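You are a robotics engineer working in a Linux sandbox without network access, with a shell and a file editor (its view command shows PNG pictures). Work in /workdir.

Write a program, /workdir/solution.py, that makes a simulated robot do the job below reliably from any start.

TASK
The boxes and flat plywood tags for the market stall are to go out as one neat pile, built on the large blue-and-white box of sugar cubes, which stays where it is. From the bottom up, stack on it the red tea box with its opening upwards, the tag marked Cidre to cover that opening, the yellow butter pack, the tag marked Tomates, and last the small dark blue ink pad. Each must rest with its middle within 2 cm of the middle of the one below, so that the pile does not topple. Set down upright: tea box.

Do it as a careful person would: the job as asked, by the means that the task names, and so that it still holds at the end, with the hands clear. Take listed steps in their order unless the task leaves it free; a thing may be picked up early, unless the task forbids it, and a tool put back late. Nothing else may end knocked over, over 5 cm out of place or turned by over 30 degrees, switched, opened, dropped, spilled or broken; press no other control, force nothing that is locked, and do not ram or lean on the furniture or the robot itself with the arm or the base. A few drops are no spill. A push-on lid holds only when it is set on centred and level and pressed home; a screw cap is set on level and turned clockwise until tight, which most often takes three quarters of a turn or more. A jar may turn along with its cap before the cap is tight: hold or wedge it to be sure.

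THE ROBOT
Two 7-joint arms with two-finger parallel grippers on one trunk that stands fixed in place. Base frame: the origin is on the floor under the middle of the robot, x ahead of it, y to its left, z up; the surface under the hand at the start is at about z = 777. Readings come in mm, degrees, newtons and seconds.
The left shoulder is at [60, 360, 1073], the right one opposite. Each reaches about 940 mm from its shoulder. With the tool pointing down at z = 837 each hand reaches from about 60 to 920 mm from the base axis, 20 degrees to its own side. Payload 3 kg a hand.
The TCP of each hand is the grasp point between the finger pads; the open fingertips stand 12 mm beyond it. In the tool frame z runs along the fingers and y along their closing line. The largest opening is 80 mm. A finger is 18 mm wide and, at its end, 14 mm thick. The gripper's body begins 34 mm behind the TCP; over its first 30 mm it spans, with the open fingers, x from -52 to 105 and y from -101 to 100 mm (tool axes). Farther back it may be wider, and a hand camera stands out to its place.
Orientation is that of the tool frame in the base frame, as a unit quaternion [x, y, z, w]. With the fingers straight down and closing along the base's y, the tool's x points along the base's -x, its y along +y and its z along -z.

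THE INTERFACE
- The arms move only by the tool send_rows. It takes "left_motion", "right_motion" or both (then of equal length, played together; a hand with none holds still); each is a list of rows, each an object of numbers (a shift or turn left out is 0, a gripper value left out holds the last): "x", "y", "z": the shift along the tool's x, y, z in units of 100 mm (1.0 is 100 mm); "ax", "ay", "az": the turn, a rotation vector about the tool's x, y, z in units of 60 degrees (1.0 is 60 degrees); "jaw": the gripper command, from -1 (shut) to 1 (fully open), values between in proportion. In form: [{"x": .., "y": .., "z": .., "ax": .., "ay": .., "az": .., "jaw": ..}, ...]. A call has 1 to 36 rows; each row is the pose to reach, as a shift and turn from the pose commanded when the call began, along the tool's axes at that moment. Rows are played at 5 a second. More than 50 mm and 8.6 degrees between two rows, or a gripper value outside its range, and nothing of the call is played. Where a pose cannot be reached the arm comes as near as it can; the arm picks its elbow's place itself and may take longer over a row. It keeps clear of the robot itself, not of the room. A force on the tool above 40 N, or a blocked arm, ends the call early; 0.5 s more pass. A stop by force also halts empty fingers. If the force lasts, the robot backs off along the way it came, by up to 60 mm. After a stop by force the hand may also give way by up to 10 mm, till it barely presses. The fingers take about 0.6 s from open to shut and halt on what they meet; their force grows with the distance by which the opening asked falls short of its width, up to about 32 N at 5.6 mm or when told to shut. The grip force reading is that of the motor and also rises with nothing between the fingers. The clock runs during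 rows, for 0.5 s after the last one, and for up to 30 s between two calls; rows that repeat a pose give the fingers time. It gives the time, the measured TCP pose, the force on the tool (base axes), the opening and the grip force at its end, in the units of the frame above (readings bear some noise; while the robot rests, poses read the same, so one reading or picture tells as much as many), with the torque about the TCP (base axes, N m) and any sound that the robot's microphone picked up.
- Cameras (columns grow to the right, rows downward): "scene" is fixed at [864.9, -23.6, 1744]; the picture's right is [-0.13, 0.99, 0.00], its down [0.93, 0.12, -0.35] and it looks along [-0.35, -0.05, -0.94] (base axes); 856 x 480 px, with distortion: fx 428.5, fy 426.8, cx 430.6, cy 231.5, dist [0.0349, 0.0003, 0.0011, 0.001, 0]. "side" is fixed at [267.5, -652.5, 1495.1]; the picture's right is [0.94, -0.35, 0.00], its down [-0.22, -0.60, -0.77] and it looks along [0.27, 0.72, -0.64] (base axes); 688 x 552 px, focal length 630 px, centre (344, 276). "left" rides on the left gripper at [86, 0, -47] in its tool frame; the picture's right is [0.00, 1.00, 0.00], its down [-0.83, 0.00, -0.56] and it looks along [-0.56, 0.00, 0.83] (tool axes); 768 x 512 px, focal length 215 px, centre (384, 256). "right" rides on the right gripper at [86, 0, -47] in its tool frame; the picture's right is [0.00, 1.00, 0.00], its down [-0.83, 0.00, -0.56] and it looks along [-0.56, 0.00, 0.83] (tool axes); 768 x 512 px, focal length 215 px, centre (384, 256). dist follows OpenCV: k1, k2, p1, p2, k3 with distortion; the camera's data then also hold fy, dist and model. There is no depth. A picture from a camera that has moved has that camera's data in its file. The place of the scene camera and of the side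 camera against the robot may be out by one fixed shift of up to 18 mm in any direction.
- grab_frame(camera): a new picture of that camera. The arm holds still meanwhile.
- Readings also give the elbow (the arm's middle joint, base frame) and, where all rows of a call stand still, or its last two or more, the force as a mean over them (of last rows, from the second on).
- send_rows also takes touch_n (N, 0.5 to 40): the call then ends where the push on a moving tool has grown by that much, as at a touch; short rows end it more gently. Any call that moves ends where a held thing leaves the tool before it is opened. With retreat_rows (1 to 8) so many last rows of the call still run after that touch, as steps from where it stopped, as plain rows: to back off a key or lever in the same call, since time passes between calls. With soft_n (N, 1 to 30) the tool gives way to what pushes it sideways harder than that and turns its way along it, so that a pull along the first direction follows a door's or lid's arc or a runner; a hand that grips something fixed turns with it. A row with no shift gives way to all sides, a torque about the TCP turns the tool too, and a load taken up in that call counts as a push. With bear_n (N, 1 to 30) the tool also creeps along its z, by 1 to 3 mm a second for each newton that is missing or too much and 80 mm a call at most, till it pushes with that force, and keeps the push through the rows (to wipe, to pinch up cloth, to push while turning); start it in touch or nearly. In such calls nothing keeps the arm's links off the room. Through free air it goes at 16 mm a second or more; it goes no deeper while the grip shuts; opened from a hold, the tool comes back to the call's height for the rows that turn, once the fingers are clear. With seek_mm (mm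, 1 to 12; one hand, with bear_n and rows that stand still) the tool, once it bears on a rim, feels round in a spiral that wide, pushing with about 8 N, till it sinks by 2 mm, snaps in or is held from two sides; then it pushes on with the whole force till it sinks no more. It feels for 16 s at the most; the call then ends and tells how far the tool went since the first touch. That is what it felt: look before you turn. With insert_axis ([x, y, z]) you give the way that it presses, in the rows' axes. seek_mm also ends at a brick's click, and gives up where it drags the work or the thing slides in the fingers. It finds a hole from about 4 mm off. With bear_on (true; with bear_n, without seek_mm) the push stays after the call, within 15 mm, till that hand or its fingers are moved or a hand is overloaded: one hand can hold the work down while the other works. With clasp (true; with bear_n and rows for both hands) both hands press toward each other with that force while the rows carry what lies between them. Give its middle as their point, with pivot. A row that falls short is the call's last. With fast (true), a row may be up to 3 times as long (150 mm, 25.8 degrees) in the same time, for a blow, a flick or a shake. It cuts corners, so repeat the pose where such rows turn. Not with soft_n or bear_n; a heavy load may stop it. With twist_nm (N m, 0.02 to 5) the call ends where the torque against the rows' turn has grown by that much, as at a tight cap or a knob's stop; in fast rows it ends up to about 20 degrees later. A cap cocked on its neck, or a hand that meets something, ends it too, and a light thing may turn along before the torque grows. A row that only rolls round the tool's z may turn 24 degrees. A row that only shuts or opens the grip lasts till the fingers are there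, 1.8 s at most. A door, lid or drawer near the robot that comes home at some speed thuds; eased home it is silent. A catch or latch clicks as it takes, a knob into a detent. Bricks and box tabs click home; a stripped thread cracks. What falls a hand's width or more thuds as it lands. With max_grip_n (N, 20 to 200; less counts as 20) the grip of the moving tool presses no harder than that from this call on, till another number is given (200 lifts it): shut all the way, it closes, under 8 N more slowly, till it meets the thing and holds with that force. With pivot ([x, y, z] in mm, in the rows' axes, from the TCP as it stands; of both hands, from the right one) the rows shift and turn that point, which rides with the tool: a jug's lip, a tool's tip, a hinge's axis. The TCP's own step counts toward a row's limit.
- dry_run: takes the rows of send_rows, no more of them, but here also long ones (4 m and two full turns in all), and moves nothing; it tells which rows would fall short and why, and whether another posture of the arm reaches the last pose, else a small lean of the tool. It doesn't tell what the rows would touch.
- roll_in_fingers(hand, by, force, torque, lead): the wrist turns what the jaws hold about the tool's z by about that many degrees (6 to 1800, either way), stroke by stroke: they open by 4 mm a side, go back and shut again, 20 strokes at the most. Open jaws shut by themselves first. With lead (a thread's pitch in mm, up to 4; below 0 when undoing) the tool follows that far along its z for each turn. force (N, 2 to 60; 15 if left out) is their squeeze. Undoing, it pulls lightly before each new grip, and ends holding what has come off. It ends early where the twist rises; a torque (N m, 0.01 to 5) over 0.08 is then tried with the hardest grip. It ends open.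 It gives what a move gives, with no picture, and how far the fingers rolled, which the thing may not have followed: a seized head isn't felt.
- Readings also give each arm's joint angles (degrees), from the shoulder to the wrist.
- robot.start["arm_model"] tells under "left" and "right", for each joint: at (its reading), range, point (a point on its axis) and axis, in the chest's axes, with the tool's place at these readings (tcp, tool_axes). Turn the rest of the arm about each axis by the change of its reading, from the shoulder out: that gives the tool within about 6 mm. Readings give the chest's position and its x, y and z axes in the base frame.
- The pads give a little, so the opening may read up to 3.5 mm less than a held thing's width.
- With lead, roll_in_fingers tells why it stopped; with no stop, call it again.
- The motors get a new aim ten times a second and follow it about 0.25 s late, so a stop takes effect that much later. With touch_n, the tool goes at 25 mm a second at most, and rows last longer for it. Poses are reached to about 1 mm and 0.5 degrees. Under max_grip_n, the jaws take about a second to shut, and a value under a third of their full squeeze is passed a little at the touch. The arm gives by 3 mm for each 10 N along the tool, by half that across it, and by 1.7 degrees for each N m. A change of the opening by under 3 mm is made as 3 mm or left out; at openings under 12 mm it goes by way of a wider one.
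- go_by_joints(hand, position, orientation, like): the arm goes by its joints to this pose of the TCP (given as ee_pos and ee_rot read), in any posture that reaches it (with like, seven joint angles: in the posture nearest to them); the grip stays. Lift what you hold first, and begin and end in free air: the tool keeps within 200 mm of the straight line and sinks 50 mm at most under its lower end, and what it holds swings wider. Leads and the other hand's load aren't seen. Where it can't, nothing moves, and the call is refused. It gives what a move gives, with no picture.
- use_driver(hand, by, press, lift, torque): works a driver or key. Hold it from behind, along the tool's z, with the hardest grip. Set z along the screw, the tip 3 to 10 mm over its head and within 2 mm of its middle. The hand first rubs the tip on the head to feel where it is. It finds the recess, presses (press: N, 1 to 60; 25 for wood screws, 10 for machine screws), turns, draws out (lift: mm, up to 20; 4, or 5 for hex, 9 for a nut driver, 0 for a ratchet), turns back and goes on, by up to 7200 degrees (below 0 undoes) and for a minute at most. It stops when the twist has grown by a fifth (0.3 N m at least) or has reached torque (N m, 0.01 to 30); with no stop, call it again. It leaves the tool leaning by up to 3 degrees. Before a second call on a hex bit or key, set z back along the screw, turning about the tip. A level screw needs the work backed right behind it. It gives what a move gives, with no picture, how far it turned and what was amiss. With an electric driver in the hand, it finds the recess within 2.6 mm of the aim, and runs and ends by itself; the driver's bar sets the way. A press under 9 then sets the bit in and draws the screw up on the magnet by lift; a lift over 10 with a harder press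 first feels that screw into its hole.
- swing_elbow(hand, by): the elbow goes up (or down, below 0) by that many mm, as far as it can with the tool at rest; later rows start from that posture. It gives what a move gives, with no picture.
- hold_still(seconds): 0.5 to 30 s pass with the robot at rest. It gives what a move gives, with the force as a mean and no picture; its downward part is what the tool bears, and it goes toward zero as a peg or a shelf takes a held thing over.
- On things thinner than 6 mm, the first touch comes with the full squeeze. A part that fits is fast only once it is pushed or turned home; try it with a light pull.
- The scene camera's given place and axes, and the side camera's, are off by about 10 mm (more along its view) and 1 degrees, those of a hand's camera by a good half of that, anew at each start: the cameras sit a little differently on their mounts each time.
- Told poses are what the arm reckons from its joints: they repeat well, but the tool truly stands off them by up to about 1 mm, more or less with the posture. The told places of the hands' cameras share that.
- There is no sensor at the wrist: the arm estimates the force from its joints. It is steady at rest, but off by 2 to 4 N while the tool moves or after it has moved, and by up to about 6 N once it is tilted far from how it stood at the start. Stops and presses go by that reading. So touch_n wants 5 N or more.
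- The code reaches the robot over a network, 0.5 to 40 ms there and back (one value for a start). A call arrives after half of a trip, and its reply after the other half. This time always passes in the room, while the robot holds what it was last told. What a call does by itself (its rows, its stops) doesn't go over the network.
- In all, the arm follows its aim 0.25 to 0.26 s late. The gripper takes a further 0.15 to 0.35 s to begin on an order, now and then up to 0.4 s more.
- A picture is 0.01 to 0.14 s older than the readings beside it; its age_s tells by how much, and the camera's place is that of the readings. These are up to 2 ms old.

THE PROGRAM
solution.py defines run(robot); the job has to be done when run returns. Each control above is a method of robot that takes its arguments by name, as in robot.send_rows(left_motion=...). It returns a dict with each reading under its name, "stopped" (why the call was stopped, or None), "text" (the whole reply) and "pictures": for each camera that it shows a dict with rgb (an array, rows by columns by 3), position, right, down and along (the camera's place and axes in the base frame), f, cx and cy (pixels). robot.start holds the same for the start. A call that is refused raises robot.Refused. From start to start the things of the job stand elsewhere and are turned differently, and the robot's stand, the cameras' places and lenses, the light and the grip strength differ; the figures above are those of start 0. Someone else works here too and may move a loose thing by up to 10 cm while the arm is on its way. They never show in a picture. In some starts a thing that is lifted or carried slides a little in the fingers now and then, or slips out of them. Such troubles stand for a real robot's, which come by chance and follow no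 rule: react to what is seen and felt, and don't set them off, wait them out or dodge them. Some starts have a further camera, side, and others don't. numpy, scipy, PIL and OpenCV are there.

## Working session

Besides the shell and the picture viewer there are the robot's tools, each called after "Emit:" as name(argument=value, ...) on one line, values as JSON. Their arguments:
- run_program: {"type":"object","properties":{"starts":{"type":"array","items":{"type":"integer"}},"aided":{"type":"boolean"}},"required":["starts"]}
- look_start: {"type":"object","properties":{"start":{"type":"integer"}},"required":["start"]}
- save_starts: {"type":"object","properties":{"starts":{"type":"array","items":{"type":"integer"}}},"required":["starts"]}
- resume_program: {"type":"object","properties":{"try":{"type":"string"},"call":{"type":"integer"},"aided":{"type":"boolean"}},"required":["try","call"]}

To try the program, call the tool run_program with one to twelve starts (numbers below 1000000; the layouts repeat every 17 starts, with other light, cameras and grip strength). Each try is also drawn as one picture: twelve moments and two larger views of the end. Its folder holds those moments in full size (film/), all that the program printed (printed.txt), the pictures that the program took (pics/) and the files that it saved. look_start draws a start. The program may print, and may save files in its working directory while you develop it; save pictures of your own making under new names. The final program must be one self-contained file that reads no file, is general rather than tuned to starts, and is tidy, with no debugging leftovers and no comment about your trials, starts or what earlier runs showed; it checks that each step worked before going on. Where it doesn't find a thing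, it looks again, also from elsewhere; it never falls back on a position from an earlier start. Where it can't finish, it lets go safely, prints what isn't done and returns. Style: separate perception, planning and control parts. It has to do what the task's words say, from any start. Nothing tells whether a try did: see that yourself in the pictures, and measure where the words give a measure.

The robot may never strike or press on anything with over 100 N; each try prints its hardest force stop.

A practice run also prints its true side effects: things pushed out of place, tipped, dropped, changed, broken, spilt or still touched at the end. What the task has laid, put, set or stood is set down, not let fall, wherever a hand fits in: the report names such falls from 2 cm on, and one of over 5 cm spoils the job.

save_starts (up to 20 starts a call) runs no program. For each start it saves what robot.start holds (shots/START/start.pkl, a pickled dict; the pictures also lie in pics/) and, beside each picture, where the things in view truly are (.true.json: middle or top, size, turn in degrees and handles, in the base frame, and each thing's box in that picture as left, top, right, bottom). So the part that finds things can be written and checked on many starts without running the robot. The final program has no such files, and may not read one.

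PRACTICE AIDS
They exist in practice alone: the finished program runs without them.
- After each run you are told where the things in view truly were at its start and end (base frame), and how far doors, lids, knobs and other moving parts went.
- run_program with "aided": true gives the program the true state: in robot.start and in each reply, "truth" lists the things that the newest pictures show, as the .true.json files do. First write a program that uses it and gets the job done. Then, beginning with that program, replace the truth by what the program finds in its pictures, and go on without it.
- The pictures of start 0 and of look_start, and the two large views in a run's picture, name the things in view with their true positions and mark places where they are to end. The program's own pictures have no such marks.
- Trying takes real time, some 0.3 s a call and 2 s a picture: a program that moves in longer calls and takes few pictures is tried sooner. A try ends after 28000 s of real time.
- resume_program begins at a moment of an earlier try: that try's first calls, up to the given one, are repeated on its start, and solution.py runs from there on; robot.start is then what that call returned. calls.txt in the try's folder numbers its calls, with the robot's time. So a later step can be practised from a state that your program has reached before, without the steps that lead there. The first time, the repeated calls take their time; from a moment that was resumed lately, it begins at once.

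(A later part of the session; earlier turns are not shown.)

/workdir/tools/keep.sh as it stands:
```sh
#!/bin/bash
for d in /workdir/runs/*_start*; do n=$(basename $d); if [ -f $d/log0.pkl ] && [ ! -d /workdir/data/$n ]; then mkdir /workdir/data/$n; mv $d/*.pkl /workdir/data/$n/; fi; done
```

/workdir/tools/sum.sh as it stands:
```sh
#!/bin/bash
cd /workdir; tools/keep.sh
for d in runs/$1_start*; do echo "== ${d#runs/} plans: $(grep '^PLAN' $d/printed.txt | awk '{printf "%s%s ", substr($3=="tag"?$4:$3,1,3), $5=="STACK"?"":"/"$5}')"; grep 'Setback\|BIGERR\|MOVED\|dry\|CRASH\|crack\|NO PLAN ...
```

Emit:
run_program(starts=[86,87,88,89,90,91,92,93,94,95,96,97], aided=true)

```text
start 86: the program ran to its end; ended at 275 s after 235 calls; force stops 0; side effects: none; picture: runs/015_start86/film.png
truly, at the start (base frame, mm): tea box middle [769.0, 572.0, 810.0], turned -5.0 degrees; sugar box middle [334.0, 493.0, 798.0], turned -98.0 degrees; plywood crate tag middle [369.0, 183.0, 772.0], turned -5.0 degrees; butter pack middle [754.0, 365.0, 791.0], turned -5.0 degrees; plywood crate tag middle [573.0, 647.0, 772.0], turned -5.0 degrees; ink pad middle [390.0, 100.0, 778.0], turned -5.0 degrees; clothes peg jaw middle [447.0, 709.0, 776.0], turned to -0.0 degrees (shut 0.0, open 17.0); clothes peg middle [498.0, 694.0, 776.0], turned 70.0 degrees; clothes peg jaw middle [507.0, 691.0, 776.0], turned to -0.0 degrees (shut 0.0, open 17.0); clothes peg middle [451.0, 717.0, 776.0], turned -25.0 degrees; clothes peg jaw middle [409.0, 757.0, 776.0], turned to -0.0 degrees (shut 0.0, open 17.0); clothes peg middle [406.0, 766.0, 776.0], turned 25.0 degrees; clothes peg jaw middle [471.0, 792.0, 776.0], turned to -0.0 degrees (shut 0.0, open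 17.0); clothes peg middle [470.0, 801.0, 776.0], turned 5.0 degrees; brown door handle middle [884.0, -172.0, 1043.0], turned to -0.0 degrees (shut 0.0, open 35.0); ashtray middle [842.0, 102.0, 815.0], turned -5.0 degrees
truly, at the end (base frame, mm): tea box middle [334.0, 493.0, 864.0], turned -98.0 degrees; sugar box middle [334.0, 494.0, 798.0], turned -98.0 degrees; plywood crate tag middle [334.0, 493.0, 904.0], turned 83.0 degrees; butter pack middle [335.0, 492.0, 926.0], turned 82.0 degrees; plywood crate tag middle [334.0, 494.0, 947.0], turned 82.0 degrees; ink pad middle [334.0, 493.0, 955.0], turned 82.0 degrees; clothes peg middle [406.0, 766.0, 776.0], turned 25.0 degrees; clothes peg jaw middle [409.0, 757.0, 776.0], turned to -0.0 degrees (shut 0.0, open 17.0)
truly, parts that move: clothes peg jaw turns from 0 (shut) to 17 (open) degrees: -0 at the start, -0 to -0 on the way, -0 at the end; clothes peg jaw turns from 0 (shut) to 17 (open) degrees: -0 at the start, -0 to -0 on the way, -0 at the end; clothes peg jaw turns from 0 (shut) to 17 (open) degrees: -0 at the start, -0 to -0 on the way, -0 at the end; clothes peg jaw turns from 0 (shut) to 17 (open) degrees: -0 at the start, -0 to -0 on the way, -0 at the end; brown door handle turns from 0 (shut) to 35 (open) degrees: -0 at the start, -0 to -0 on the way, -0 at the end; clothes peg jaw turns from 0 (shut) to 17 (open) degrees: -0 at the start, -0 to -0 on the way, -0 at the end

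start 87: the program ran to its end; ended at 198 s after 171 calls; force stops 0; side effects: none; picture: runs/015_start87/film.png
truly, at the start (base frame, mm): tea box middle [731.0, 3.0, 808.0], turned -44.0 degrees; sugar box middle [679.0, -147.0, 796.0], turned 124.0 degrees; plywood crate tag middle [448.0, -133.0, 770.0], turned -44.0 degrees; butter pack middle [486.0, -284.0, 789.0], turned -44.0 degrees; plywood crate tag middle [647.0, 138.0, 770.0], turned -44.0 degrees; ink pad middle [356.0, -162.0, 776.0], turned -44.0 degrees; brown door handle middle [650.0, -685.0, 1041.0], turned to -0.0 degrees (shut 0.0, open 35.0); clothes peg jaw middle [730.0, 197.0, 774.0], turned to -0.0 degrees (shut 0.0, open 17.0); clothes peg middle [738.0, 200.0, 774.0], turned -64.0 degrees; clothes peg middle [761.0, 153.0, 774.0], turned 31.0 degrees; clothes peg jaw middle [765.0, 145.0, 774.0], turned to -0.0 degrees (shut 0.0, open 17.0); clothes peg jaw middle [731.0, 258.0, 774.0], turned to -0.0 degrees (shut 0.0, open 17.0); clothes peg middle [734.0, 266.0, 774.0], turned -14.0 degrees; ashtray middle [792.0, -446.0, 813.0], turned -44.0 degrees
truly, at the end (base frame, mm): tea box middle [680.0, -149.0, 862.0], turned -56.0 degrees; sugar box middle [679.0, -147.0, 796.0], turned 124.0 degrees; plywood crate tag middle [680.0, -150.0, 902.0], turned -55.0 degrees; butter pack middle [679.0, -148.0, 924.0], turned -55.0 degrees; plywood crate tag middle [680.0, -149.0, 945.0], turned -55.0 degrees; ink pad middle [679.0, -149.0, 953.0], turned -55.0 degrees; brown door handle middle [650.0, -685.0, 1041.0], turned to -0.0 degrees (shut 0.0, open 35.0); sink light switch middle [793.0, -503.0, 1110.0], turned to -0.0 degrees (shut 0.0, open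 50.0)
truly, parts that move: brown door handle turns from 0 (shut) to 35 (open) degrees: -0 at the start, -0 to -0 on the way, -0 at the end; clothes peg jaw turns from 0 (shut) to 17 (open) degrees: -0 at the start, -0 to -0 on the way, -0 at the end; clothes peg jaw turns from 0 (shut) to 17 (open) degrees: -0 at the start, -0 to -0 on the way, -0 at the end; clothes peg jaw turns from 0 (shut) to 17 (open) degrees: -0 at the start, -0 to -0 on the way, -0 at the end; clothes peg jaw turns from 0 (shut) to 17 (open) degrees: -0 at the start, -0 to -0 on the way, -0 at the end; clothes peg jaw turns from 0 (shut) to 17 (open) degrees: -0 at the start, -0 to -0 on the way, -0 at the end; sink light switch turns from 0 (shut) to 50 (open) degrees: -0 at the start, -0 to -0 on the way, -0 at the end

start 88: the program ran to its end; ended at 267 s after 216 calls; force stops 0; side effects: none; picture: runs/015_start88/film.png
truly, at the start (base frame, mm): tea box middle [801.0, -101.0, 810.0], turned -47.0 degrees; sugar box middle [499.0, -184.0, 798.0], turned 68.0 degrees; plywood crate tag middle [437.0, -42.0, 772.0], turned -47.0 degrees; butter pack middle [636.0, -398.0, 791.0], turned -47.0 degrees; plywood crate tag middle [583.0, -23.0, 772.0], turned -47.0 degrees; ink pad middle [382.0, -298.0, 778.0], turned -47.0 degrees; sink light switch middle [718.0, -587.0, 1112.0], turned to -0.0 degrees (shut 0.0, open 50.0); clothes peg jaw middle [668.0, 29.0, 776.0], turned to -0.0 degrees (shut 0.0, open 17.0); clothes peg middle [677.0, 32.0, 776.0], turned -67.0 degrees; clothes peg middle [697.0, -16.0, 776.0], turned 28.0 degrees; clothes peg jaw middle [700.0, -24.0, 776.0], turned to -0.0 degrees (shut 0.0, open 17.0); clothes peg jaw middle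 [672.0, 90.0, 776.0], turned to -0.0 degrees (shut 0.0, open 17.0); clothes peg middle [675.0, 98.0, 776.0], turned -17.0 degrees; brown door handle middle [567.0, -761.0, 1043.0], turned to -0.0 degrees (shut 0.0, open 35.0); clothes peg jaw middle [741.0, 74.0, 776.0], turned to -0.0 degrees (shut 0.0, open 17.0); clothes peg middle [747.0, 81.0, 776.0], turned -37.0 degrees
truly, at the end (base frame, mm): tea box middle [500.0, -184.0, 864.0], turned 68.0 degrees; sugar box middle [499.0, -184.0, 798.0], turned 68.0 degrees; plywood crate tag middle [499.0, -185.0, 904.0], turned -111.0 degrees; butter pack middle [499.0, -186.0, 926.0], turned 68.0 degrees; plywood crate tag middle [499.0, -187.0, 947.0], turned -111.0 degrees; ink pad middle [499.0, -187.0, 955.0], turned 69.0 degrees; brown door handle middle [567.0, -761.0, 1043.0], turned to -0.0 degrees (shut 0.0, open 35.0); sink light switch middle [718.0, -587.0, 1112.0], turned to -0.0 degrees (shut 0.0, open 50.0)
truly, parts that move: sink light switch turns from 0 (shut) to 50 (open) degrees: -0 at the start, -0 to -0 on the way, -0 at the end; clothes peg jaw turns from 0 (shut) to 17 (open) degrees: -0 at the start, -0 to -0 on the way, -0 at the end; clothes peg jaw turns from 0 (shut) to 17 (open) degrees: -0 at the start, -0 to -0 on the way, -0 at the end; clothes peg jaw turns from 0 (shut) to 17 (open) degrees: -0 at the start, -0 to -0 on the way, -0 at the end; brown door handle turns from 0 (shut) to 35 (open) degrees: -0 at the start, -0 to -0 on the way, -0 at the end; clothes peg jaw turns from 0 (shut) to 17 (open) degrees: -0 at the start, -0 to -0 on the way, -0 at the end; clothes peg jaw turns from 0 (shut) to 17 (open) degrees: -0 at the start, -0 to -0 on the way, -0 at the end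; brown door turns from 0 (shut) to 92 (open) degrees: 0 at the start, 0 to 0 on the way, 0 at the end

start 89: the program ran to its end; ended at 314 s after 312 calls; force stops 0; side effects: none; picture: runs/015_start89/film.png
truly, at the start (base frame, mm): tea box middle [629.0, 1026.0, 825.0], turned 5.0 degrees; sugar box middle [574.0, 597.0, 813.0], turned 106.0 degrees; plywood crate tag middle [344.0, 479.0, 787.0], turned 5.0 degrees; butter pack middle [474.0, 386.0, 806.0], turned 5.0 degrees; plywood crate tag middle [377.0, 652.0, 787.0], turned 5.0 degrees; ink pad middle [345.0, 382.0, 793.0], turned 5.0 degrees
truly, at the end (base frame, mm): tea box middle [575.0, 596.0, 879.0], turned -74.0 degrees; sugar box middle [574.0, 597.0, 813.0], turned 106.0 degrees; plywood crate tag middle [574.0, 598.0, 919.0], turned 107.0 degrees; butter pack middle [574.0, 596.0, 941.0], turned 107.0 degrees; plywood crate tag middle [575.0, 595.0, 962.0], turned -73.0 degrees; ink pad middle [575.0, 595.0, 970.0], turned 107.0 degrees; clothes peg jaw middle [345.0, 884.0, 791.0], turned to -0.0 degrees (shut 0.0, open 17.0); clothes peg middle [341.0, 892.0, 791.0], turned 35.0 degrees; clothes peg jaw middle [390.0, 843.0, 791.0], turned to -0.0 degrees (shut 0.0, open 17.0); clothes peg middle [393.0, 852.0, 791.0], turned -15.0 degrees
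truly, parts that move: clothes peg jaw turns from 0 (shut) to 17 (open) degrees: -0 at the start, -0 to -0 on the way, -0 at the end; clothes peg jaw turns from 0 (shut) to 17 (open) degrees: -0 at the start, -0 to -0 on the way, -0 at the end; clothes peg jaw turns from 0 (shut) to 17 (open) degrees: -0 at the start, -0 to -0 on the way, -0 at the end; clothes peg jaw turns from 0 (shut) to 17 (open) degrees: -0 at the start, -0 to -0 on the way, -0 at the end; clothes peg jaw turns from 0 (shut) to 17 (open) degrees: -0 at the start, -0 to -0 on the way, -0 at the end

start 90: the program ran to its end; ended at 221 s after 181 calls; force stops 0; side effects: none; picture: runs/015_start90/film.png
truly, at the start (base frame, mm): tea box middle [880.0, -11.0, 823.0], turned -46.0 degrees; sugar box middle [703.0, -43.0, 811.0], turned -15.0 degrees; plywood crate tag middle [464.0, -10.0, 786.0], turned -46.0 degrees; butter pack middle [473.0, -276.0, 804.0], turned -46.0 degrees; plywood crate tag middle [533.0, 32.0, 786.0], turned -46.0 degrees; ink pad middle [466.0, -130.0, 791.0], turned -46.0 degrees; sink light switch middle [733.0, -484.0, 1125.0], turned to -0.0 degrees (shut 0.0, open 50.0); ashtray middle [734.0, -427.0, 828.0], turned -46.0 degrees; clothes peg jaw middle [706.0, 208.0, 789.0], turned to -0.0 degrees (shut 0.0, open 17.0); clothes peg middle [715.0, 211.0, 789.0], turned -66.0 degrees; clothes peg middle [735.0, 163.0, 789.0], turned 29.0 degrees; clothes peg jaw middle [739.0, 155.0, 789.0], turned to -0.0 degrees (shut 0.0, open 17.0); clothes peg jaw middle [709.0, 269.0, 789.0], turned to -0.0 degrees (shut 0.0, open 17.0); clothes peg middle [713.0, 277.0, 789.0], turned -16.0 degrees; brown door handle middle [583.0,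 -660.0, 1056.0], turned to -0.0 degrees (shut 0.0, open 35.0); date stamp middle [817.0, -154.0, 820.0], turned -46.0 degrees
truly, at the end (base frame, mm): tea box middle [704.0, -43.0, 877.0], turned -14.0 degrees; sugar box middle [703.0, -43.0, 811.0], turned -15.0 degrees; plywood crate tag middle [704.0, -40.0, 918.0], turned -14.0 degrees; butter pack middle [702.0, -39.0, 939.0], turned -14.0 degrees; plywood crate tag middle [703.0, -38.0, 960.0], turned -14.0 degrees; ink pad middle [703.0, -37.0, 969.0], turned -14.0 degrees; sink light switch middle [733.0, -484.0, 1125.0], turned to -0.0 degrees (shut 0.0, open 50.0); brown door handle middle [583.0, -660.0, 1056.0], turned to -0.0 degrees (shut 0.0, open 35.0)
truly, parts that move: sink light switch turns from 0 (shut) to 50 (open) degrees: -0 at the start, -0 to -0 on the way, -0 at the end; clothes peg jaw turns from 0 (shut) to 17 (open) degrees: -0 at the start, -0 to -0 on the way, -0 at the end; clothes peg jaw turns from 0 (shut) to 17 (open) degrees: -0 at the start, -0 to -0 on the way, -0 at the end; clothes peg jaw turns from 0 (shut) to 17 (open) degrees: -0 at the start, -0 to -0 on the way, -0 at the end; brown door handle turns from 0 (shut) to 35 (open) degrees: -0 at the start, -0 to -0 on the way, -0 at the end; clothes peg jaw turns from 0 (shut) to 17 (open) degrees: -0 at the start, -0 to -0 on the way, -0 at the end

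start 91: the program ran to its end; ended at 258 s after 192 calls; force stops 0; side effects: none; picture: runs/015_start91/film.png
truly, at the start (base frame, mm): tea box middle [740.0, 121.0, 810.0], turned -42.0 degrees; sugar box middle [789.0, -92.0, 798.0], turned -130.0 degrees; plywood crate tag middle [570.0, -2.0, 773.0], turned -42.0 degrees; butter pack middle [664.0, -156.0, 791.0], turned -42.0 degrees; plywood crate tag middle [627.0, 78.0, 773.0], turned -42.0 degrees; ink pad middle [534.0, -58.0, 778.0], turned -42.0 degrees; clothes peg jaw middle [787.0, 303.0, 776.0], turned to -0.0 degrees (shut 0.0, open 17.0); clothes peg middle [795.0, 307.0, 776.0], turned -62.0 degrees; clothes peg middle [818.0, 261.0, 776.0], turned 33.0 degrees; clothes peg jaw middle [822.0, 253.0, 776.0], turned to -0.0 degrees (shut 0.0, open 17.0); clothes peg jaw middle [786.0, 364.0, 776.0], turned to -0.0 degrees (shut 0.0, open 17.0); clothes peg middle [788.0, 373.0, 776.0], turned -12.0 degrees
truly, at the end (base frame, mm): tea box middle [790.0, -92.0, 864.0], turned 5.0 degrees; sugar box middle [789.0, -92.0, 798.0], turned -130.0 degrees; plywood crate tag middle [790.0, -92.0, 904.0], turned -174.0 degrees; butter pack middle [788.0, -92.0, 926.0], turned 5.0 degrees; plywood crate tag middle [789.0, -92.0, 947.0], turned 5.0 degrees; ink pad middle [790.0, -92.0, 956.0], turned 5.0 degrees; brown door handle middle [747.0, -591.0, 1043.0], turned to -0.0 degrees (shut 0.0, open 35.0)
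truly, parts that move: clothes peg jaw turns from 0 (shut) to 17 (open) degrees: -0 at the start, -0 to -0 on the way, -0 at the end; clothes peg jaw turns from 0 (shut) to 17 (open) degrees: -0 at the start, -0 to -0 on the way, -0 at the end; clothes peg jaw turns from 0 (shut) to 17 (open) degrees: -0 at the start, -0 to -0 on the way, -0 at the end; brown door handle turns from 0 (shut) to 35 (open) degrees: -0 at the start, -0 to -0 on the way, -0 at the end; clothes peg jaw turns from 0 (shut) to 17 (open) degrees: -0 at the start, -0 to -0 on the way, -0 at the end; clothes peg jaw turns from 0 (shut) to 17 (open) degrees: -0 at the start, -0 to -0 on the way, -0 at the end

start 92: the program ran to its end; ended at 347 s after 306 calls; force stops 0; side effects: none; picture: runs/015_start92/film.png
truly, at the start (base frame, mm): tea box middle [875.0, 115.0, 808.0], turned -40.0 degrees; sugar box middle [714.0, -79.0, 796.0], turned -34.0 degrees; plywood crate tag middle [665.0, 168.0, 770.0], turned -40.0 degrees; butter pack middle [700.0, -253.0, 789.0], turned -40.0 degrees; plywood crate tag middle [552.0, 211.0, 770.0], turned -40.0 degrees; ink pad middle [576.0, -132.0, 776.0], turned -40.0 degrees; clothes peg jaw middle [733.0, 262.0, 774.0], turned to -0.0 degrees (shut 0.0, open 17.0); clothes peg middle [742.0, 266.0, 774.0], turned -60.0 degrees; clothes peg middle [767.0, 221.0, 774.0], turned 35.0 degrees; clothes peg jaw middle [772.0, 213.0, 774.0], turned to -0.0 degrees (shut 0.0, open 17.0); clothes peg jaw middle [731.0, 323.0, 774.0], turned to -0.0 degrees (shut 0.0, open 17.0); clothes peg middle [733.0, 332.0, 774.0], turned -10.0 degrees; sink light switch middle [785.0, -425.0, 1110.0], turned to -0.0 degrees (shut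 0.0, open 50.0); clothes peg jaw middle [801.0, 316.0, 774.0], turned to -0.0 degrees (shut 0.0, open 17.0); clothes peg middle [806.0, 323.0, 774.0], turned -30.0 degrees; ashtray middle [780.0, -368.0, 813.0], turned -40.0 degrees
truly, at the end (base frame, mm): tea box middle [717.0, -78.0, 862.0], turned -34.0 degrees; sugar box middle [714.0, -79.0, 796.0], turned -34.0 degrees; plywood crate tag middle [716.0, -77.0, 902.0], turned -33.0 degrees; butter pack middle [715.0, -77.0, 924.0], turned -34.0 degrees; plywood crate tag middle [714.0, -77.0, 945.0], turned -34.0 degrees; ink pad middle [714.0, -77.0, 953.0], turned -34.0 degrees; brown door handle middle [654.0, -615.0, 1041.0], turned to -0.0 degrees (shut 0.0, open 35.0); sink light switch middle [785.0, -425.0, 1110.0], turned to -0.0 degrees (shut 0.0, open 50.0)
truly, parts that move: clothes peg jaw turns from 0 (shut) to 17 (open) degrees: -0 at the start, -0 to -0 on the way, -0 at the end; clothes peg jaw turns from 0 (shut) to 17 (open) degrees: -0 at the start, -0 to -0 on the way, -0 at the end; clothes peg jaw turns from 0 (shut) to 17 (open) degrees: -0 at the start, -0 to -0 on the way, -0 at the end; sink light switch turns from 0 (shut) to 50 (open) degrees: -0 at the start, -0 to -0 on the way, -0 at the end; clothes peg jaw turns from 0 (shut) to 17 (open) degrees: -0 at the start, -0 to -0 on the way, -0 at the end; brown door handle turns from 0 (shut) to 35 (open) degrees: -0 at the start, -0 to -0 on the way, -0 at the end; clothes peg jaw turns from 0 (shut) to 17 (open) degrees: -0 at the start, -0 to -0 on the way, -0 at the end; brown door turns from 0 (shut) to 92 (open) degrees: 0 at the start, 0 to 0 on the way, 0 at the end

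start 93: the program ran to its end; ended at 262 s after 231 calls; force stops 0; side effects: none; picture: runs/015_start93/film.png
truly, at the start (base frame, mm): tea box middle [830.0, -184.0, 809.0], turned -45.0 degrees; sugar box middle [613.0, -199.0, 797.0], turned 41.0 degrees; plywood crate tag middle [592.0, 34.0, 771.0], turned -45.0 degrees; butter pack middle [504.0, -421.0, 790.0], turned -45.0 degrees; plywood crate tag middle [524.0, -86.0, 771.0], turned -45.0 degrees; ink pad middle [301.0, -99.0, 777.0], turned -45.0 degrees; clothes peg jaw middle [660.0, 107.0, 775.0], turned to -0.0 degrees (shut 0.0, open 17.0); clothes peg middle [690.0, 63.0, 775.0], turned 30.0 degrees; clothes peg jaw middle [694.0, 55.0, 775.0], turned to -0.0 degrees (shut 0.0, open 17.0); clothes peg middle [668.0, 110.0, 775.0], turned -65.0 degrees; clothes peg jaw middle [662.0, 168.0, 775.0], turned to -0.0 degrees (shut 0.0, open 17.0); clothes peg middle [665.0, 176.0, 775.0], turned -15.0 degrees; clothes peg jaw middle [732.0, 155.0, 775.0], turned to -0.0 degrees (shut 0.0, open 17.0); clothes peg middle [737.0, 162.0, 775.0], turned -35.0 degrees; brown door handle middle [550.0, -717.0, 1041.0], turned to -0.0 degrees (shut 0.0, open 35.0); date stamp middle [777.0, -253.0, 806.0], turned -45.0 degrees
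truly, at the end (base frame, mm): tea box middle [614.0, -199.0, 863.0], turned 41.0 degrees; sugar box middle [613.0, -199.0, 797.0], turned 41.0 degrees; plywood crate tag middle [614.0, -199.0, 903.0], turned 41.0 degrees; butter pack middle [612.0, -199.0, 925.0], turned 41.0 degrees; plywood crate tag middle [613.0, -198.0, 946.0], turned 41.0 degrees; ink pad middle [612.0, -199.0, 954.0], turned -139.0 degrees; brown door handle middle [550.0, -717.0, 1041.0], turned to -0.0 degrees (shut 0.0, open 35.0)
truly, parts that move: clothes peg jaw turns from 0 (shut) to 17 (open) degrees: -0 at the start, -0 to -0 on the way, -0 at the end; clothes peg jaw turns from 0 (shut) to 17 (open) degrees: -0 at the start, -0 to -0 on the way, -0 at the end; clothes peg jaw turns from 0 (shut) to 17 (open) degrees: -0 at the start, -0 to -0 on the way, -0 at the end; clothes peg jaw turns from 0 (shut) to 17 (open) degrees: -0 at the start, -0 to -0 on the way, -0 at the end; brown door handle turns from 0 (shut) to 35 (open) degrees: -0 at the start, -0 to -0 on the way, -0 at the end

start 94: the program ran to its end; ended at 278 s after 239 calls; force stops 1, the hardest at 40 N; side effects: none; picture: runs/015_start94/film.png
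truly, at the start (base frame, mm): tea box middle [698.0, 653.0, 825.0], turned -4.0 degrees; sugar box middle [658.0, 318.0, 813.0], turned 44.0 degrees; plywood crate tag middle [410.0, 331.0, 788.0], turned -4.0 degrees; butter pack middle [635.0, 152.0, 806.0], turned -4.0 degrees; plywood crate tag middle [456.0, 468.0, 788.0], turned -4.0 degrees; ink pad middle [446.0, 214.0, 793.0], turned -4.0 degrees; clothes peg middle [439.0, 631.0, 791.0], turned 26.0 degrees; clothes peg jaw middle [442.0, 623.0, 791.0], turned to -0.0 degrees (shut 0.0, open 17.0); ashtray middle [896.0, 157.0, 830.0], turned -4.0 degrees; clothes peg middle [503.0, 668.0, 791.0], turned 6.0 degrees; clothes peg jaw middle [503.0, 659.0, 791.0], turned to -0.0 degrees (shut 0.0, open 17.0); clothes peg middle [485.0, 584.0, 791.0], turned -24.0 degrees; clothes peg jaw middle [480.0, 576.0, 791.0], turned to -0.0 degrees (shut 0.0, open 17.0)
truly, at the end (base frame, mm): tea box middle [661.0, 320.0, 879.0], turned 44.0 degrees; sugar box middle [658.0, 318.0, 813.0], turned 44.0 degrees; plywood crate tag middle [659.0, 319.0, 919.0], turned 44.0 degrees; butter pack middle [659.0, 320.0, 941.0], turned 44.0 degrees; plywood crate tag middle [658.0, 320.0, 962.0], turned 44.0 degrees; ink pad middle [657.0, 320.0, 971.0], turned 44.0 degrees; clothes peg middle [439.0, 631.0, 791.0], turned 26.0 degrees; clothes peg jaw middle [442.0, 623.0, 791.0], turned to -0.0 degrees (shut 0.0, open 17.0); clothes peg jaw middle [480.0, 576.0, 791.0], turned to -0.0 degrees (shut 0.0, open 17.0); clothes peg middle [485.0, 584.0, 791.0], turned -24.0 degrees; clothes peg middle [503.0, 668.0, 791.0], turned 6.0 degrees; clothes peg jaw middle [503.0, 659.0, 791.0], turned to -0.0 degrees (shut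 0.0, open 17.0)
truly, parts that move: clothes peg jaw turns from 0 (shut) to 17 (open) degrees: -0 at the start, -0 to -0 on the way, -0 at the end; clothes peg jaw turns from 0 (shut) to 17 (open) degrees: -0 at the start, -0 to -0 on the way, -0 at the end; clothes peg jaw turns from 0 (shut) to 17 (open) degrees: -0 at the start, -0 to -0 on the way, -0 at the end; clothes peg jaw turns from 0 (shut) to 17 (open) degrees: -0 at the start, -0 to -0 on the way, -0 at the end; clothes peg jaw turns from 0 (shut) to 17 (open) degrees: -0 at the start, -0 to -0 on the way, -0 at the end

start 95: the program ran to its end; ended at 265 s after 238 calls; force stops 0; side effects: none; picture: runs/015_start95/film.png
truly, at the start (base frame, mm): tea box middle [737.0, 637.0, 825.0], turned -3.0 degrees; sugar box middle [488.0, 439.0, 813.0], turned 132.0 degrees; plywood crate tag middle [341.0, 196.0, 787.0], turned -3.0 degrees; butter pack middle [690.0, 284.0, 806.0], turned -3.0 degrees; plywood crate tag middle [534.0, 643.0, 787.0], turned -3.0 degrees; ink pad middle [595.0, 210.0, 793.0], turned -3.0 degrees; sink light switch middle [873.0, 118.0, 1127.0], turned to -0.0 degrees (shut 0.0, open 50.0); brown door handle middle [882.0, -113.0, 1058.0], turned to -0.0 degrees (shut 0.0, open 35.0); ashtray middle [835.0, 160.0, 830.0], turned -3.0 degrees; clothes peg jaw middle [427.0, 743.0, 791.0], turned to -0.0 degrees (shut 0.0, open 17.0); clothes peg middle [431.0, 751.0, 791.0], turned -23.0 degrees; clothes peg middle [479.0, 729.0, 791.0], turned 72.0 degrees; clothes peg jaw middle [487.0, 725.0, 791.0], turned to -0.0 degrees (shut 0.0, open 17.0)
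truly, at the end (base frame, mm): tea box middle [488.0, 439.0, 879.0], turned -48.0 degrees; sugar box middle [488.0, 439.0, 813.0], turned 132.0 degrees; plywood crate tag middle [487.0, 441.0, 919.0], turned -48.0 degrees; butter pack middle [486.0, 443.0, 941.0], turned -48.0 degrees; plywood crate tag middle [487.0, 442.0, 962.0], turned -48.0 degrees; ink pad middle [487.0, 443.0, 970.0], turned -48.0 degrees; clothes peg jaw middle [388.0, 790.0, 791.0], turned to -0.0 degrees (shut 0.0, open 17.0); clothes peg middle [385.0, 799.0, 791.0], turned 27.0 degrees; clothes peg jaw middle [427.0, 743.0, 791.0], turned to -0.0 degrees (shut 0.0, open 17.0); clothes peg middle [431.0, 751.0, 791.0], turned -23.0 degrees; clothes peg middle [479.0, 729.0, 791.0], turned 72.0 degrees; clothes peg jaw middle [487.0, 725.0, 791.0], turned to -0.0 degrees (shut 0.0, open 17.0); clothes peg jaw middle [449.0, 826.0, 791.0], turned to -0.0 degrees (shut 0.0, open 17.0); clothes peg middle [449.0, 835.0, 791.0], turned 7.0 degrees
truly, parts that move: sink light switch turns from 0 (shut) to 50 (open) degrees: -0 at the start, -0 to -0 on the way, -0 at the end; brown door handle turns from 0 (shut) to 35 (open) degrees: -0 at the start, -0 to -0 on the way, -0 at the end; clothes peg jaw turns from 0 (shut) to 17 (open) degrees: -0 at the start, -0 to -0 on the way, -0 at the end; clothes peg jaw turns from 0 (shut) to 17 (open) degrees: -0 at the start, -0 to -0 on the way, -0 at the end; clothes peg jaw turns from 0 (shut) to 17 (open) degrees: -0 at the start, -0 to -0 on the way, -0 at the end; clothes peg jaw turns from 0 (shut) to 17 (open) degrees: -0 at the start, -0 to -0 on the way, -0 at the end; clothes peg jaw turns from 0 (shut) to 17 (open) degrees: -0 at the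 start, -0 to -0 on the way, -0 at the end

start 96: the program ran to its end; ended at 237 s after 214 calls; force stops 0; side effects: none; picture: runs/015_start96/film.png
truly, at the start (base frame, mm): tea box middle [727.0, 734.0, 808.0], turned -5.0 degrees; sugar box middle [645.0, 289.0, 796.0], turned 3.0 degrees; plywood crate tag middle [391.0, 216.0, 771.0], turned -5.0 degrees; butter pack middle [543.0, 143.0, 789.0], turned -5.0 degrees; plywood crate tag middle [375.0, 356.0, 771.0], turned -5.0 degrees; ink pad middle [427.0, 132.0, 776.0], turned -5.0 degrees; clothes peg middle [413.0, 657.0, 774.0], turned 25.0 degrees; clothes peg jaw middle [416.0, 648.0, 774.0], turned to -0.0 degrees (shut 0.0, open 17.0); clothes peg middle [478.0, 692.0, 774.0], turned 5.0 degrees; clothes peg jaw middle [478.0, 683.0, 774.0], turned to -0.0 degrees (shut 0.0, open 17.0); clothes peg middle [458.0, 608.0, 774.0], turned -25.0 degrees; clothes peg jaw middle [453.0, 600.0, 774.0], turned to -0.0 degrees (shut 0.0, open 17.0); brown door handle middle [898.0, -74.0, 1041.0], turned to -0.0 degrees (shut 0.0, open 35.0); sink light switch middle [896.0, 157.0, 1110.0], turned to -0.0 degrees (shut 0.0, open 50.0)
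truly, at the end (base frame, mm): tea box middle [647.0, 289.0, 862.0], turned 3.0 degrees; sugar box middle [645.0, 289.0, 796.0], turned 3.0 degrees; plywood crate tag middle [644.0, 290.0, 903.0], turned 4.0 degrees; butter pack middle [645.0, 290.0, 924.0], turned 4.0 degrees; plywood crate tag middle [645.0, 290.0, 945.0], turned 4.0 degrees; ink pad middle [645.0, 288.0, 954.0], turned 4.0 degrees; clothes peg jaw middle [453.0, 600.0, 774.0], turned to -0.0 degrees (shut 0.0, open 17.0); clothes peg middle [458.0, 608.0, 774.0], turned -25.0 degrees; clothes peg jaw middle [416.0, 648.0, 774.0], turned to -0.0 degrees (shut 0.0, open 17.0); clothes peg middle [413.0, 657.0, 774.0], turned 25.0 degrees; clothes peg middle [505.0, 584.0, 774.0], turned 70.0 degrees; clothes peg jaw middle [513.0, 580.0, 774.0], turned to -0.0 degrees (shut 0.0, open 17.0); clothes peg jaw middle [478.0, 683.0, 774.0], turned to -0.0 degrees (shut 0.0, open 17.0); clothes peg middle [478.0, 692.0, 774.0], turned 5.0 degrees
truly, parts that move: clothes peg jaw turns from 0 (shut) to 17 (open) degrees: -0 at the start, -0 to -0 on the way, -0 at the end; clothes peg jaw turns from 0 (shut) to 17 (open) degrees: -0 at the start, -0 to -0 on the way, -0 at the end; clothes peg jaw turns from 0 (shut) to 17 (open) degrees: -0 at the start, -0 to -0 on the way, -0 at the end; brown door handle turns from 0 (shut) to 35 (open) degrees: -0 at the start, -0 to -0 on the way, -0 at the end; sink light switch turns from 0 (shut) to 50 (open) degrees: -0 at the start, -0 to -0 on the way, -0 at the end; clothes peg jaw turns from 0 (shut) to 17 (open) degrees: -0 at the start, -0 to -0 on the way, -0 at the end; clothes peg jaw turns from 0 (shut) to 17 (open) degrees: -0 at the start, -0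 to -0 on the way, -0 at the end

start 97: the program ran to its end; ended at 1459 s after 1113 calls; force stops 0; side effects: none; picture: runs/015_start97/film.png
truly, at the start (base frame, mm): tea box middle [574.0, 822.0, 827.0], turned 6.0 degrees; sugar box middle [537.0, 370.0, 815.0], turned -7.0 degrees; plywood crate tag middle [271.0, 221.0, 789.0], turned 6.0 degrees; butter pack middle [574.0, 233.0, 808.0], turned 6.0 degrees; plywood crate tag middle [334.0, 493.0, 789.0], turned 6.0 degrees; ink pad middle [246.0, 299.0, 795.0], turned 6.0 degrees; clothes peg jaw middle [370.0, 631.0, 793.0], turned to -0.0 degrees (shut 0.0, open 17.0); clothes peg middle [361.0, 633.0, 793.0], turned 81.0 degrees; clothes peg jaw middle [308.0, 639.0, 793.0], turned to -0.0 degrees (shut 0.0, open 17.0); brown door handle middle [872.0, 52.0, 1060.0], turned to -0.0 degrees (shut 0.0, open 35.0); clothes peg middle [311.0, 648.0, 793.0], turned -15.0 degrees; clothes peg jaw middle [262.0, 679.0, 793.0], turned to -0.0 degrees (shut 0.0, open 17.0); date stamp middle [660.0, 500.0, 824.0], turned 6.0 degrees; clothes peg middle [258.0, 687.0, 793.0], turned 36.0 degrees; clothes peg jaw middle [317.0, 725.0, 793.0], turned to -0.0 degrees (shut 0.0, open 17.0); clothes peg middle [315.0, 734.0, 793.0], turned 15.0 degrees
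truly, at the end (base frame, mm): tea box middle [538.0, 370.0, 881.0], turned -8.0 degrees; sugar box middle [537.0, 370.0, 815.0], turned -7.0 degrees; plywood crate tag middle [535.0, 369.0, 921.0], turned -7.0 degrees; butter pack middle [536.0, 368.0, 943.0], turned -7.0 degrees; plywood crate tag middle [536.0, 368.0, 964.0], turned -7.0 degrees; ink pad middle [536.0, 368.0, 972.0], turned -7.0 degrees; clothes peg jaw middle [262.0, 679.0, 793.0], turned to -0.0 degrees (shut 0.0, open 17.0); clothes peg middle [258.0, 687.0, 793.0], turned 36.0 degrees; clothes peg middle [311.0, 648.0, 793.0], turned -15.0 degrees; clothes peg jaw middle [308.0, 639.0, 793.0], turned to -0.0 degrees (shut 0.0, open 17.0); clothes peg jaw middle [317.0, 725.0, 793.0], turned to -0.0 degrees (shut 0.0, open 17.0); clothes peg middle [315.0, 734.0, 793.0], turned 15.0 degrees; clothes peg middle [361.0, 633.0, 793.0], turned 81.0 degrees; clothes peg jaw middle [370.0, 631.0, 793.0], turned to -0.0 degrees (shut 0.0, open 17.0)
truly, parts that move: clothes peg jaw turns from 0 (shut) to 17 (open) degrees: -0 at the start, -0 to -0 on the way, -0 at the end; clothes peg jaw turns from 0 (shut) to 17 (open) degrees: -0 at the start, -0 to -0 on the way, -0 at the end; brown door handle turns from 0 (shut) to 35 (open) degrees: -0 at the start, -0 to -0 on the way, -0 at the end; clothes peg jaw turns from 0 (shut) to 17 (open) degrees: -0 at the start, -0 to -0 on the way, -0 at the end; clothes peg jaw turns from 0 (shut) to 17 (open) degrees: -0 at the start, -0 to -0 on the way, -0 at the end; clothes peg jaw turns from 0 (shut) to 17 (open) degrees: -0 at the start, -0 to -0 on the way, -0 at the end
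```

```bash
cd /workdir && tools/sum.sh 015 40
```

```text
== 015_start86 plans: ink/PUSH tea Cid but but Tom ink 
  !! MOVED butter pack [754.0, 365.0, 791.0] -> [722.0, 358.0, 791.0] reach_for/attempt/run/run
  TRACK #164 butter pack 1 sup 0.85 ov 0.73 merit 1.36 gap 10.2 0.0 at [744. 364. 788.] yaw 177 tilt 0 err [21.8  7.2 -2.8] 0.5 ttilt 0 BIGE
SB butter pack: the butter pack does not show where it should be
== 015_start87 plans: tea Cid but Tom ink 
== 015_start88 plans: ink/PUSH tea Cid but Tom ink 
SB ink pad: the ink pad does not show where it should be
== 015_start89 plans: tea/REMOVE tea/REMOVE tea Cid but Tom ink 
  FIND #32 tea box 10 views sup 0.20 ov 0.18 merit 0.33 at [397. 819. 825.] yaw 103 tilt 0 err [-249.  -185.7    0. ] -82.4 ttilt 0 BIGERR [
SB tea box:  2 (left hand): the held thing left the tool
  TRACK #167 tea box held sup 0.25 ov 0.26 merit 0.44 gap 4.3 2.3 at [575. 901. 882.] yaw 6 tilt 24 err [8.2 1.  9.8] 1.1 ttilt 44 BIGERR
  TRACK #174 tea box 1 sup 0.34 ov 0.00 merit 0.34 gap 0.9 0.3 at [577. 900. 827.] yaw 6 tilt 0 err [50.6 -0.   2.3] 0.3 ttilt 0 BIGERR
SB tea box: the tea box does not show where it should be
  dry left hand would fall short: row 9, 10 (row 9: joint 2, 7 at its end (1 is at the shoulder); short by 6.0 mm and 25.0 degrees; another 
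  dry left hand would fall short: row 10, 11 (row 10: joint 2, 7 at its end (1 is at the shoulder); short by 5.0 mm and 24.0 degrees; anothe
  dry left hand would fall short: row 9, 10 (row 9: joint 2, 7 at its end (1 is at the shoulder); short by 6.0 mm and 26.0 degrees; another 
  dry left hand would fall short: row 9, 10 (row 9: joint 7 at its end (1 is at the shoulder); short by 5.0 mm and 24.0 degrees; another pos
  dry left hand would fall short: row 9, 10 (row 9: joint 2, 7 at its end (1 is at the shoulder); short by 6.0 mm and 25.0 degrees; another 
  dry left hand would fall short: row 10, 11 (row 10: joint 2, 7 at its end (1 is at the shoulder); short by 6.0 mm and 23.0 degrees; anothe
  dry left hand would fall short: row 9, 10 (row 9: joint 2, 7 at its end (1 is at the shoulder); short by 6.0 mm and 26.0 degrees; another 
  dry left hand would fall short: row 10, 11 (row 10: joint 2, 7 at its end (1 is at the shoulder); short by 6.0 mm and 23.0 degrees; anothe
  dry left hand would fall short: row 9, 10 (row 9: joint 2, 7 at its end (1 is at the shoulder); short by 7.0 mm and 26.0 degrees; another 
  dry left hand would fall short: row 8, 9 (row 8: joint 2, 7 at its end (1 is at the shoulder); short by 7.0 mm and 27.0 degrees; another p
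  dry left hand would fall short: row 10, 11 (row 10: joint 2, 7 at its end (1 is at the shoulder); short by 5.0 mm and 23.0 degrees; anothe
  dry left hand would fall short: row 8, 9 (row 8: joint 2, 7 at its end (1 is at the shoulder); short by 6.0 mm and 28.0 degrees; another p
  dry left hand would fall short: row 9, 10 (row 9: joint 2, 7 at its end (1 is at the shoulder); short by 6.0 mm and 26.0 degrees; another 
  dry left hand would fall short: row 10, 11 (row 10: joint 2, 7 at its end (1 is at the shoulder); short by 6.0 mm and 25.0 degrees; anothe
  dry left hand would fall short: row 9, 10 (row 9: joint 2, 7 at its end (1 is at the shoulder); short by 6.0 mm and 27.0 degrees; another 
  dry left hand would fall short: row 10, 11 (row 10: joint 2, 7 at its end (1 is at the shoulder); short by 6.0 mm and 24.0 degrees; anothe
NO PLAN
== 015_start90 plans: Cid/PUSH tea Cid but Tom ink 
== 015_start91 plans: ink/PUSH tea but/REMOVE Cid but Tom ink 
  dry right hand would fall short: row 4, 5, 6 (row 4: joint 7 at its end (1 is at the shoulder); short by 8.0 mm and 29.0 degrees; another 
  dry right hand would fall short: row 4, 5, 6 (row 4: joint 7 at its end (1 is at the shoulder); short by 7.0 mm and 30.0 degrees; another 
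  dry right hand would fall short: row 4, 5, 6 (row 4: joint 7 at its end (1 is at the shoulder); short by 7.0 mm and 28.0 degrees; another 
  dry right hand would fall short: row 4, 5, 6 (row 4: joint 7 at its end (1 is at the shoulder); short by 7.0 mm and 28.0 degrees; another 
  dry right hand would fall short: row 4, 5, 6 (row 4: joint 7 at its end (1 is at the shoulder); short by 6.0 mm and 28.0 degrees; another 
  dry right hand would fall short: row 4, 5, 6 (row 4: joint 7 at its end (1 is at the shoulder); short by 6.0 mm and 27.0 degrees; another 
== 015_start92 plans: ink/REMOVE tea tea Cid but Tom Tom Tom ink 
SB tea box: there is nothing between the fingers
SB tag Tomates:  3 (right hand): the held thing left the tool
SB tag Tomates:  11 (right hand): the held thing left the tool
SB tag Tomates:  4 (right hand): the held thing left the tool
== 015_start93 plans: tea tea Cid but Tom ink 
SB tea box:  2 (right hand): the held thing left the tool
== 015_start94 plans: but/REMOVE tea Cid Cid but Tom ink 
SB tag Cidre:  13 (left hand): the force on the tool passed its limit at 40 N (the readings are from after the stop)
== 015_start95 plans: Tom/REMOVE tea Cid but but Tom ink 
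  !! MOVED butter pack [690.0, 284.0, 806.0] -> [638.0, 306.0, 806.0] reach_for/attempt/run/run
SB butter pack: the butter pack does not show where it should be
== 015_start96 plans: tea Cid Cid but Tom ink 
SB tag Cidre:  2 (left hand): the held thing left the tool
== 015_start97 plans: but/REMOVE Cid/REMOVE Cid/REMOVE Cid/REMOVE Cid/REMOVE Cid/REMOVE Cid/REMOVE Cid/REMOVE Cid/REMOVE Cid/REMOVE Cid/REMOVE Cid/REMOVE Cid/REMOVE Cid/REMOVE Cid/REMOVE Cid/REMOVE Cid/REMOVE Cid/REMOVE Cid/REMOVE Cid/REMOVE Cid/REMOVE Cid/REMOVE Cid/PUSH ink/REMOVE tea Cid Cid Cid Cid Cid but but Tom ink 
  FIND #32 tag Cidre 10 views sup 0.59 ov 0.62 merit 1.02 at [257. 204. 789.] yaw 95 tilt 0 err [-15.3 -15.7  -0.1] 89.3 ttilt 0 BIGERR [102
  TRACK #48 tag Cidre 5 sup 0.53 ov 0.57 merit 0.93 gap 1.4 0.1 at [256. 203. 789.] yaw 95 tilt 0 err [-16.4 -16.6  -0.1] 89.4 ttilt 0 BIGER
  TRACK #114 tag Cidre 1 sup 0.62 ov 0.43 merit 0.92 gap 1.1 0.3 at [257. 204. 789.] yaw 96 tilt 0 err [-15.8 -15.8  -0.1] 89.7 ttilt 0 BIGE
  CONFIRM tag Cidre sup 0.60 ov 0.43 merit 0.90 gap 1.0 0.0 at [258. 204. 789.] yaw 96 tilt 0 err [-14.9 -15.9  -0.1] 89.6 ttilt 0 BIGERR
SB tag Cidre: there is nothing between the fingers
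  TRACK #143 tag Cidre 5 sup 0.55 ov 0.59 merit 0.96 gap 0.9 0.2 at [256. 203. 789.] yaw 95 tilt 0 err [-16.5 -16.5  -0.1] 89.4 ttilt 0 BIGE
  TRACK #147 tag Cidre 1 sup 0.58 ov 0.42 merit 0.88 gap 0.9 0.1 at [257. 203. 789.] yaw 95 tilt 0 err [-15.6 -16.2  -0.1] 89.5 ttilt 0 BIGE
  CONFIRM tag Cidre sup 0.60 ov 0.43 merit 0.89 gap 0.9 0.1 at [258. 203. 789.] yaw 96 tilt 0 err [-14.8 -16.1  -0.1] 89.6 ttilt 0 BIGERR
SB tag Cidre: there is nothing between the fingers
  TRACK #177 tag Cidre 5 sup 0.55 ov 0.59 merit 0.97 gap 1.1 0.0 at [256. 203. 789.] yaw 95 tilt 0 err [-16.7 -16.5  -0.1] 89.4 ttilt 0 BIGE
  TRACK #181 tag Cidre 1 sup 0.60 ov 0.44 merit 0.90 gap 1.3 0.4 at [257. 203. 789.] yaw 96 tilt 0 err [-15.5 -16.2  -0.1] 89.9 ttilt 0 BIGE
  CONFIRM tag Cidre sup 0.64 ov 0.45 merit 0.96 gap 0.6 0.3 at [258. 204. 789.] yaw 96 tilt 0 err [-15.2 -15.8  -0.1] 89.5 ttilt 0 BIGERR
SB tag Cidre: there is nothing between the fingers
  TRACK #210 tag Cidre 5 sup 0.53 ov 0.59 merit 0.95 gap 0.9 0.3 at [256. 203. 789.] yaw 96 tilt 0 err [-16.5 -16.3  -0.1] 89.5 ttilt 0 BIGE
  TRACK #214 tag Cidre 1 sup 0.58 ov 0.42 merit 0.88 gap 1.1 0.2 at [257. 204. 789.] yaw 96 tilt 0 err [-15.6 -15.8  -0.1] 89.7 ttilt 0 BIGE
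  CONFIRM tag Cidre sup 0.61 ov 0.42 merit 0.90 gap 0.8 0.3 at [258. 204. 789.] yaw 96 tilt 0 err [-14.9 -15.9  -0.1] 89.9 ttilt 0 BIGERR
SB tag Cidre: there is nothing between the fingers
  TRACK #244 tag Cidre 5 sup 0.56 ov 0.58 merit 0.97 gap 1.1 0.2 at [256. 203. 789.] yaw 95 tilt 0 err [-16.5 -16.6  -0.1] 89.5 ttilt 0 BIGE
  TRACK #248 tag Cidre 1 sup 0.62 ov 0.50 merit 0.97 gap 1.2 0.2 at [257. 204. 789.] yaw 96 tilt 0 err [-15.6 -15.9  -0.1] 89.7 ttilt 0 BIGE
  CONFIRM tag Cidre sup 0.64 ov 0.44 merit 0.95 gap 0.6 0.3 at [258. 204. 789.] yaw 95 tilt 0 err [-15.2 -15.6  -0.1] 89.4 ttilt 0 BIGERR
SB tag Cidre: there is nothing between the fingers
  TRACK #280 tag Cidre 5 sup 0.62 ov 0.58 merit 1.03 gap 7.9 0.2 at [265. 204. 789.] yaw 96 tilt 0 err [-16.8 -16.6  -0.1] 89.8 ttilt 0 BIGE
  TRACK #284 tag Cidre 1 sup 0.64 ov 0.40 merit 0.93 gap 0.9 0.4 at [266. 204. 789.] yaw 95 tilt 0 err [-16.  -16.2  -0.1] 89.4 ttilt 0 BIGE
  CONFIRM tag Cidre sup 0.64 ov 0.43 merit 0.94 gap 0.9 0.1 at [267. 204. 789.] yaw 95 tilt 0 err [-15.2 -16.1  -0.1] 89.4 ttilt 0 BIGERR
SB tag Cidre: there is nothing between the fingers
  TRACK #315 tag Cidre 5 sup 0.63 ov 0.60 merit 1.05 gap 1.0 0.3 at [265. 204. 789.] yaw 96 tilt 0 err [-16.9 -16.7  -0.1] 89.7 ttilt 0 BIGE
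  TRACK #319 tag Cidre 1 sup 0.65 ov 0.39 merit 0.93 gap 1.1 0.3 at [266. 204. 789.] yaw 95 tilt 0 err [-16.  -16.1  -0.1] 89.4 ttilt 0 BIGE
  CONFIRM tag Cidre sup 0.65 ov 0.41 merit 0.94 gap 0.9 0.1 at [266. 205. 789.] yaw 96 tilt 0 err [-15.3 -15.8  -0.1] 89.5 ttilt 0 BIGERR
SB tag Cidre: there is nothing between the fingers
  TRACK #350 tag Cidre 5 sup 0.63 ov 0.59 merit 1.04 gap 0.8 0.3 at [265. 204. 789.] yaw 96 tilt 0 err [-17.8 -17.6  -0.1] 89.7 ttilt 0 BIGE
  TRACK #354 tag Cidre 1 sup 0.68 ov 0.44 merit 0.99 gap 1.1 0.1 at [266. 205. 789.] yaw 96 tilt 0 err [-17.1 -16.7  -0.1] 89.6 ttilt 0 BIGE
  CONFIRM tag Cidre sup 0.65 ov 0.43 merit 0.96 gap 0.7 0.2 at [266. 205. 789.] yaw 95 tilt 0 err [-16.4 -16.8  -0.1] 89.4 ttilt 0 BIGERR
SB tag Cidre: there is nothing between the fingers
  TRACK #384 tag Cidre 5 sup 0.63 ov 0.59 merit 1.04 gap 0.8 0.1 at [265. 204. 789.] yaw 96 tilt 0 err [-17.7 -17.4  -0.1] 89.6 ttilt 0 BIGE
  TRACK #388 tag Cidre 1 sup 0.61 ov 0.40 merit 0.89 gap 0.9 0.2 at [266. 205. 789.] yaw 95 tilt 0 err [-17.3 -16.6  -0.1] 89.4 ttilt 0 BIGE
  CONFIRM tag Cidre sup 0.58 ov 0.41 merit 0.87 gap 1.0 0.0 at [266. 204. 789.] yaw 95 tilt 0 err [-16.4 -17.   -0.1] 89.4 ttilt 0 BIGERR
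SB tag Cidre: there is nothing between the fingers
  TRACK #417 tag Cidre 5 sup 0.62 ov 0.58 merit 1.02 gap 0.5 0.3 at [265. 204. 789.] yaw 96 tilt 0 err [-28.8 -16.1  -0.1] 85.7 ttilt 0 BIGE
  TRACK #421 tag Cidre 1 sup 0.68 ov 0.44 merit 0.98 gap 0.4 0.1 at [266. 204. 789.] yaw 96 tilt 0 err [-28.6 -15.8  -0.1] 85.6 ttilt 0 BIGE
  CONFIRM tag Cidre sup 0.67 ov 0.38 merit 0.93 gap 1.0 0.2 at [267. 205. 789.] yaw 95 tilt 0 err [-27.6 -15.8  -0.1] 85.4 ttilt 0 BIGERR
```

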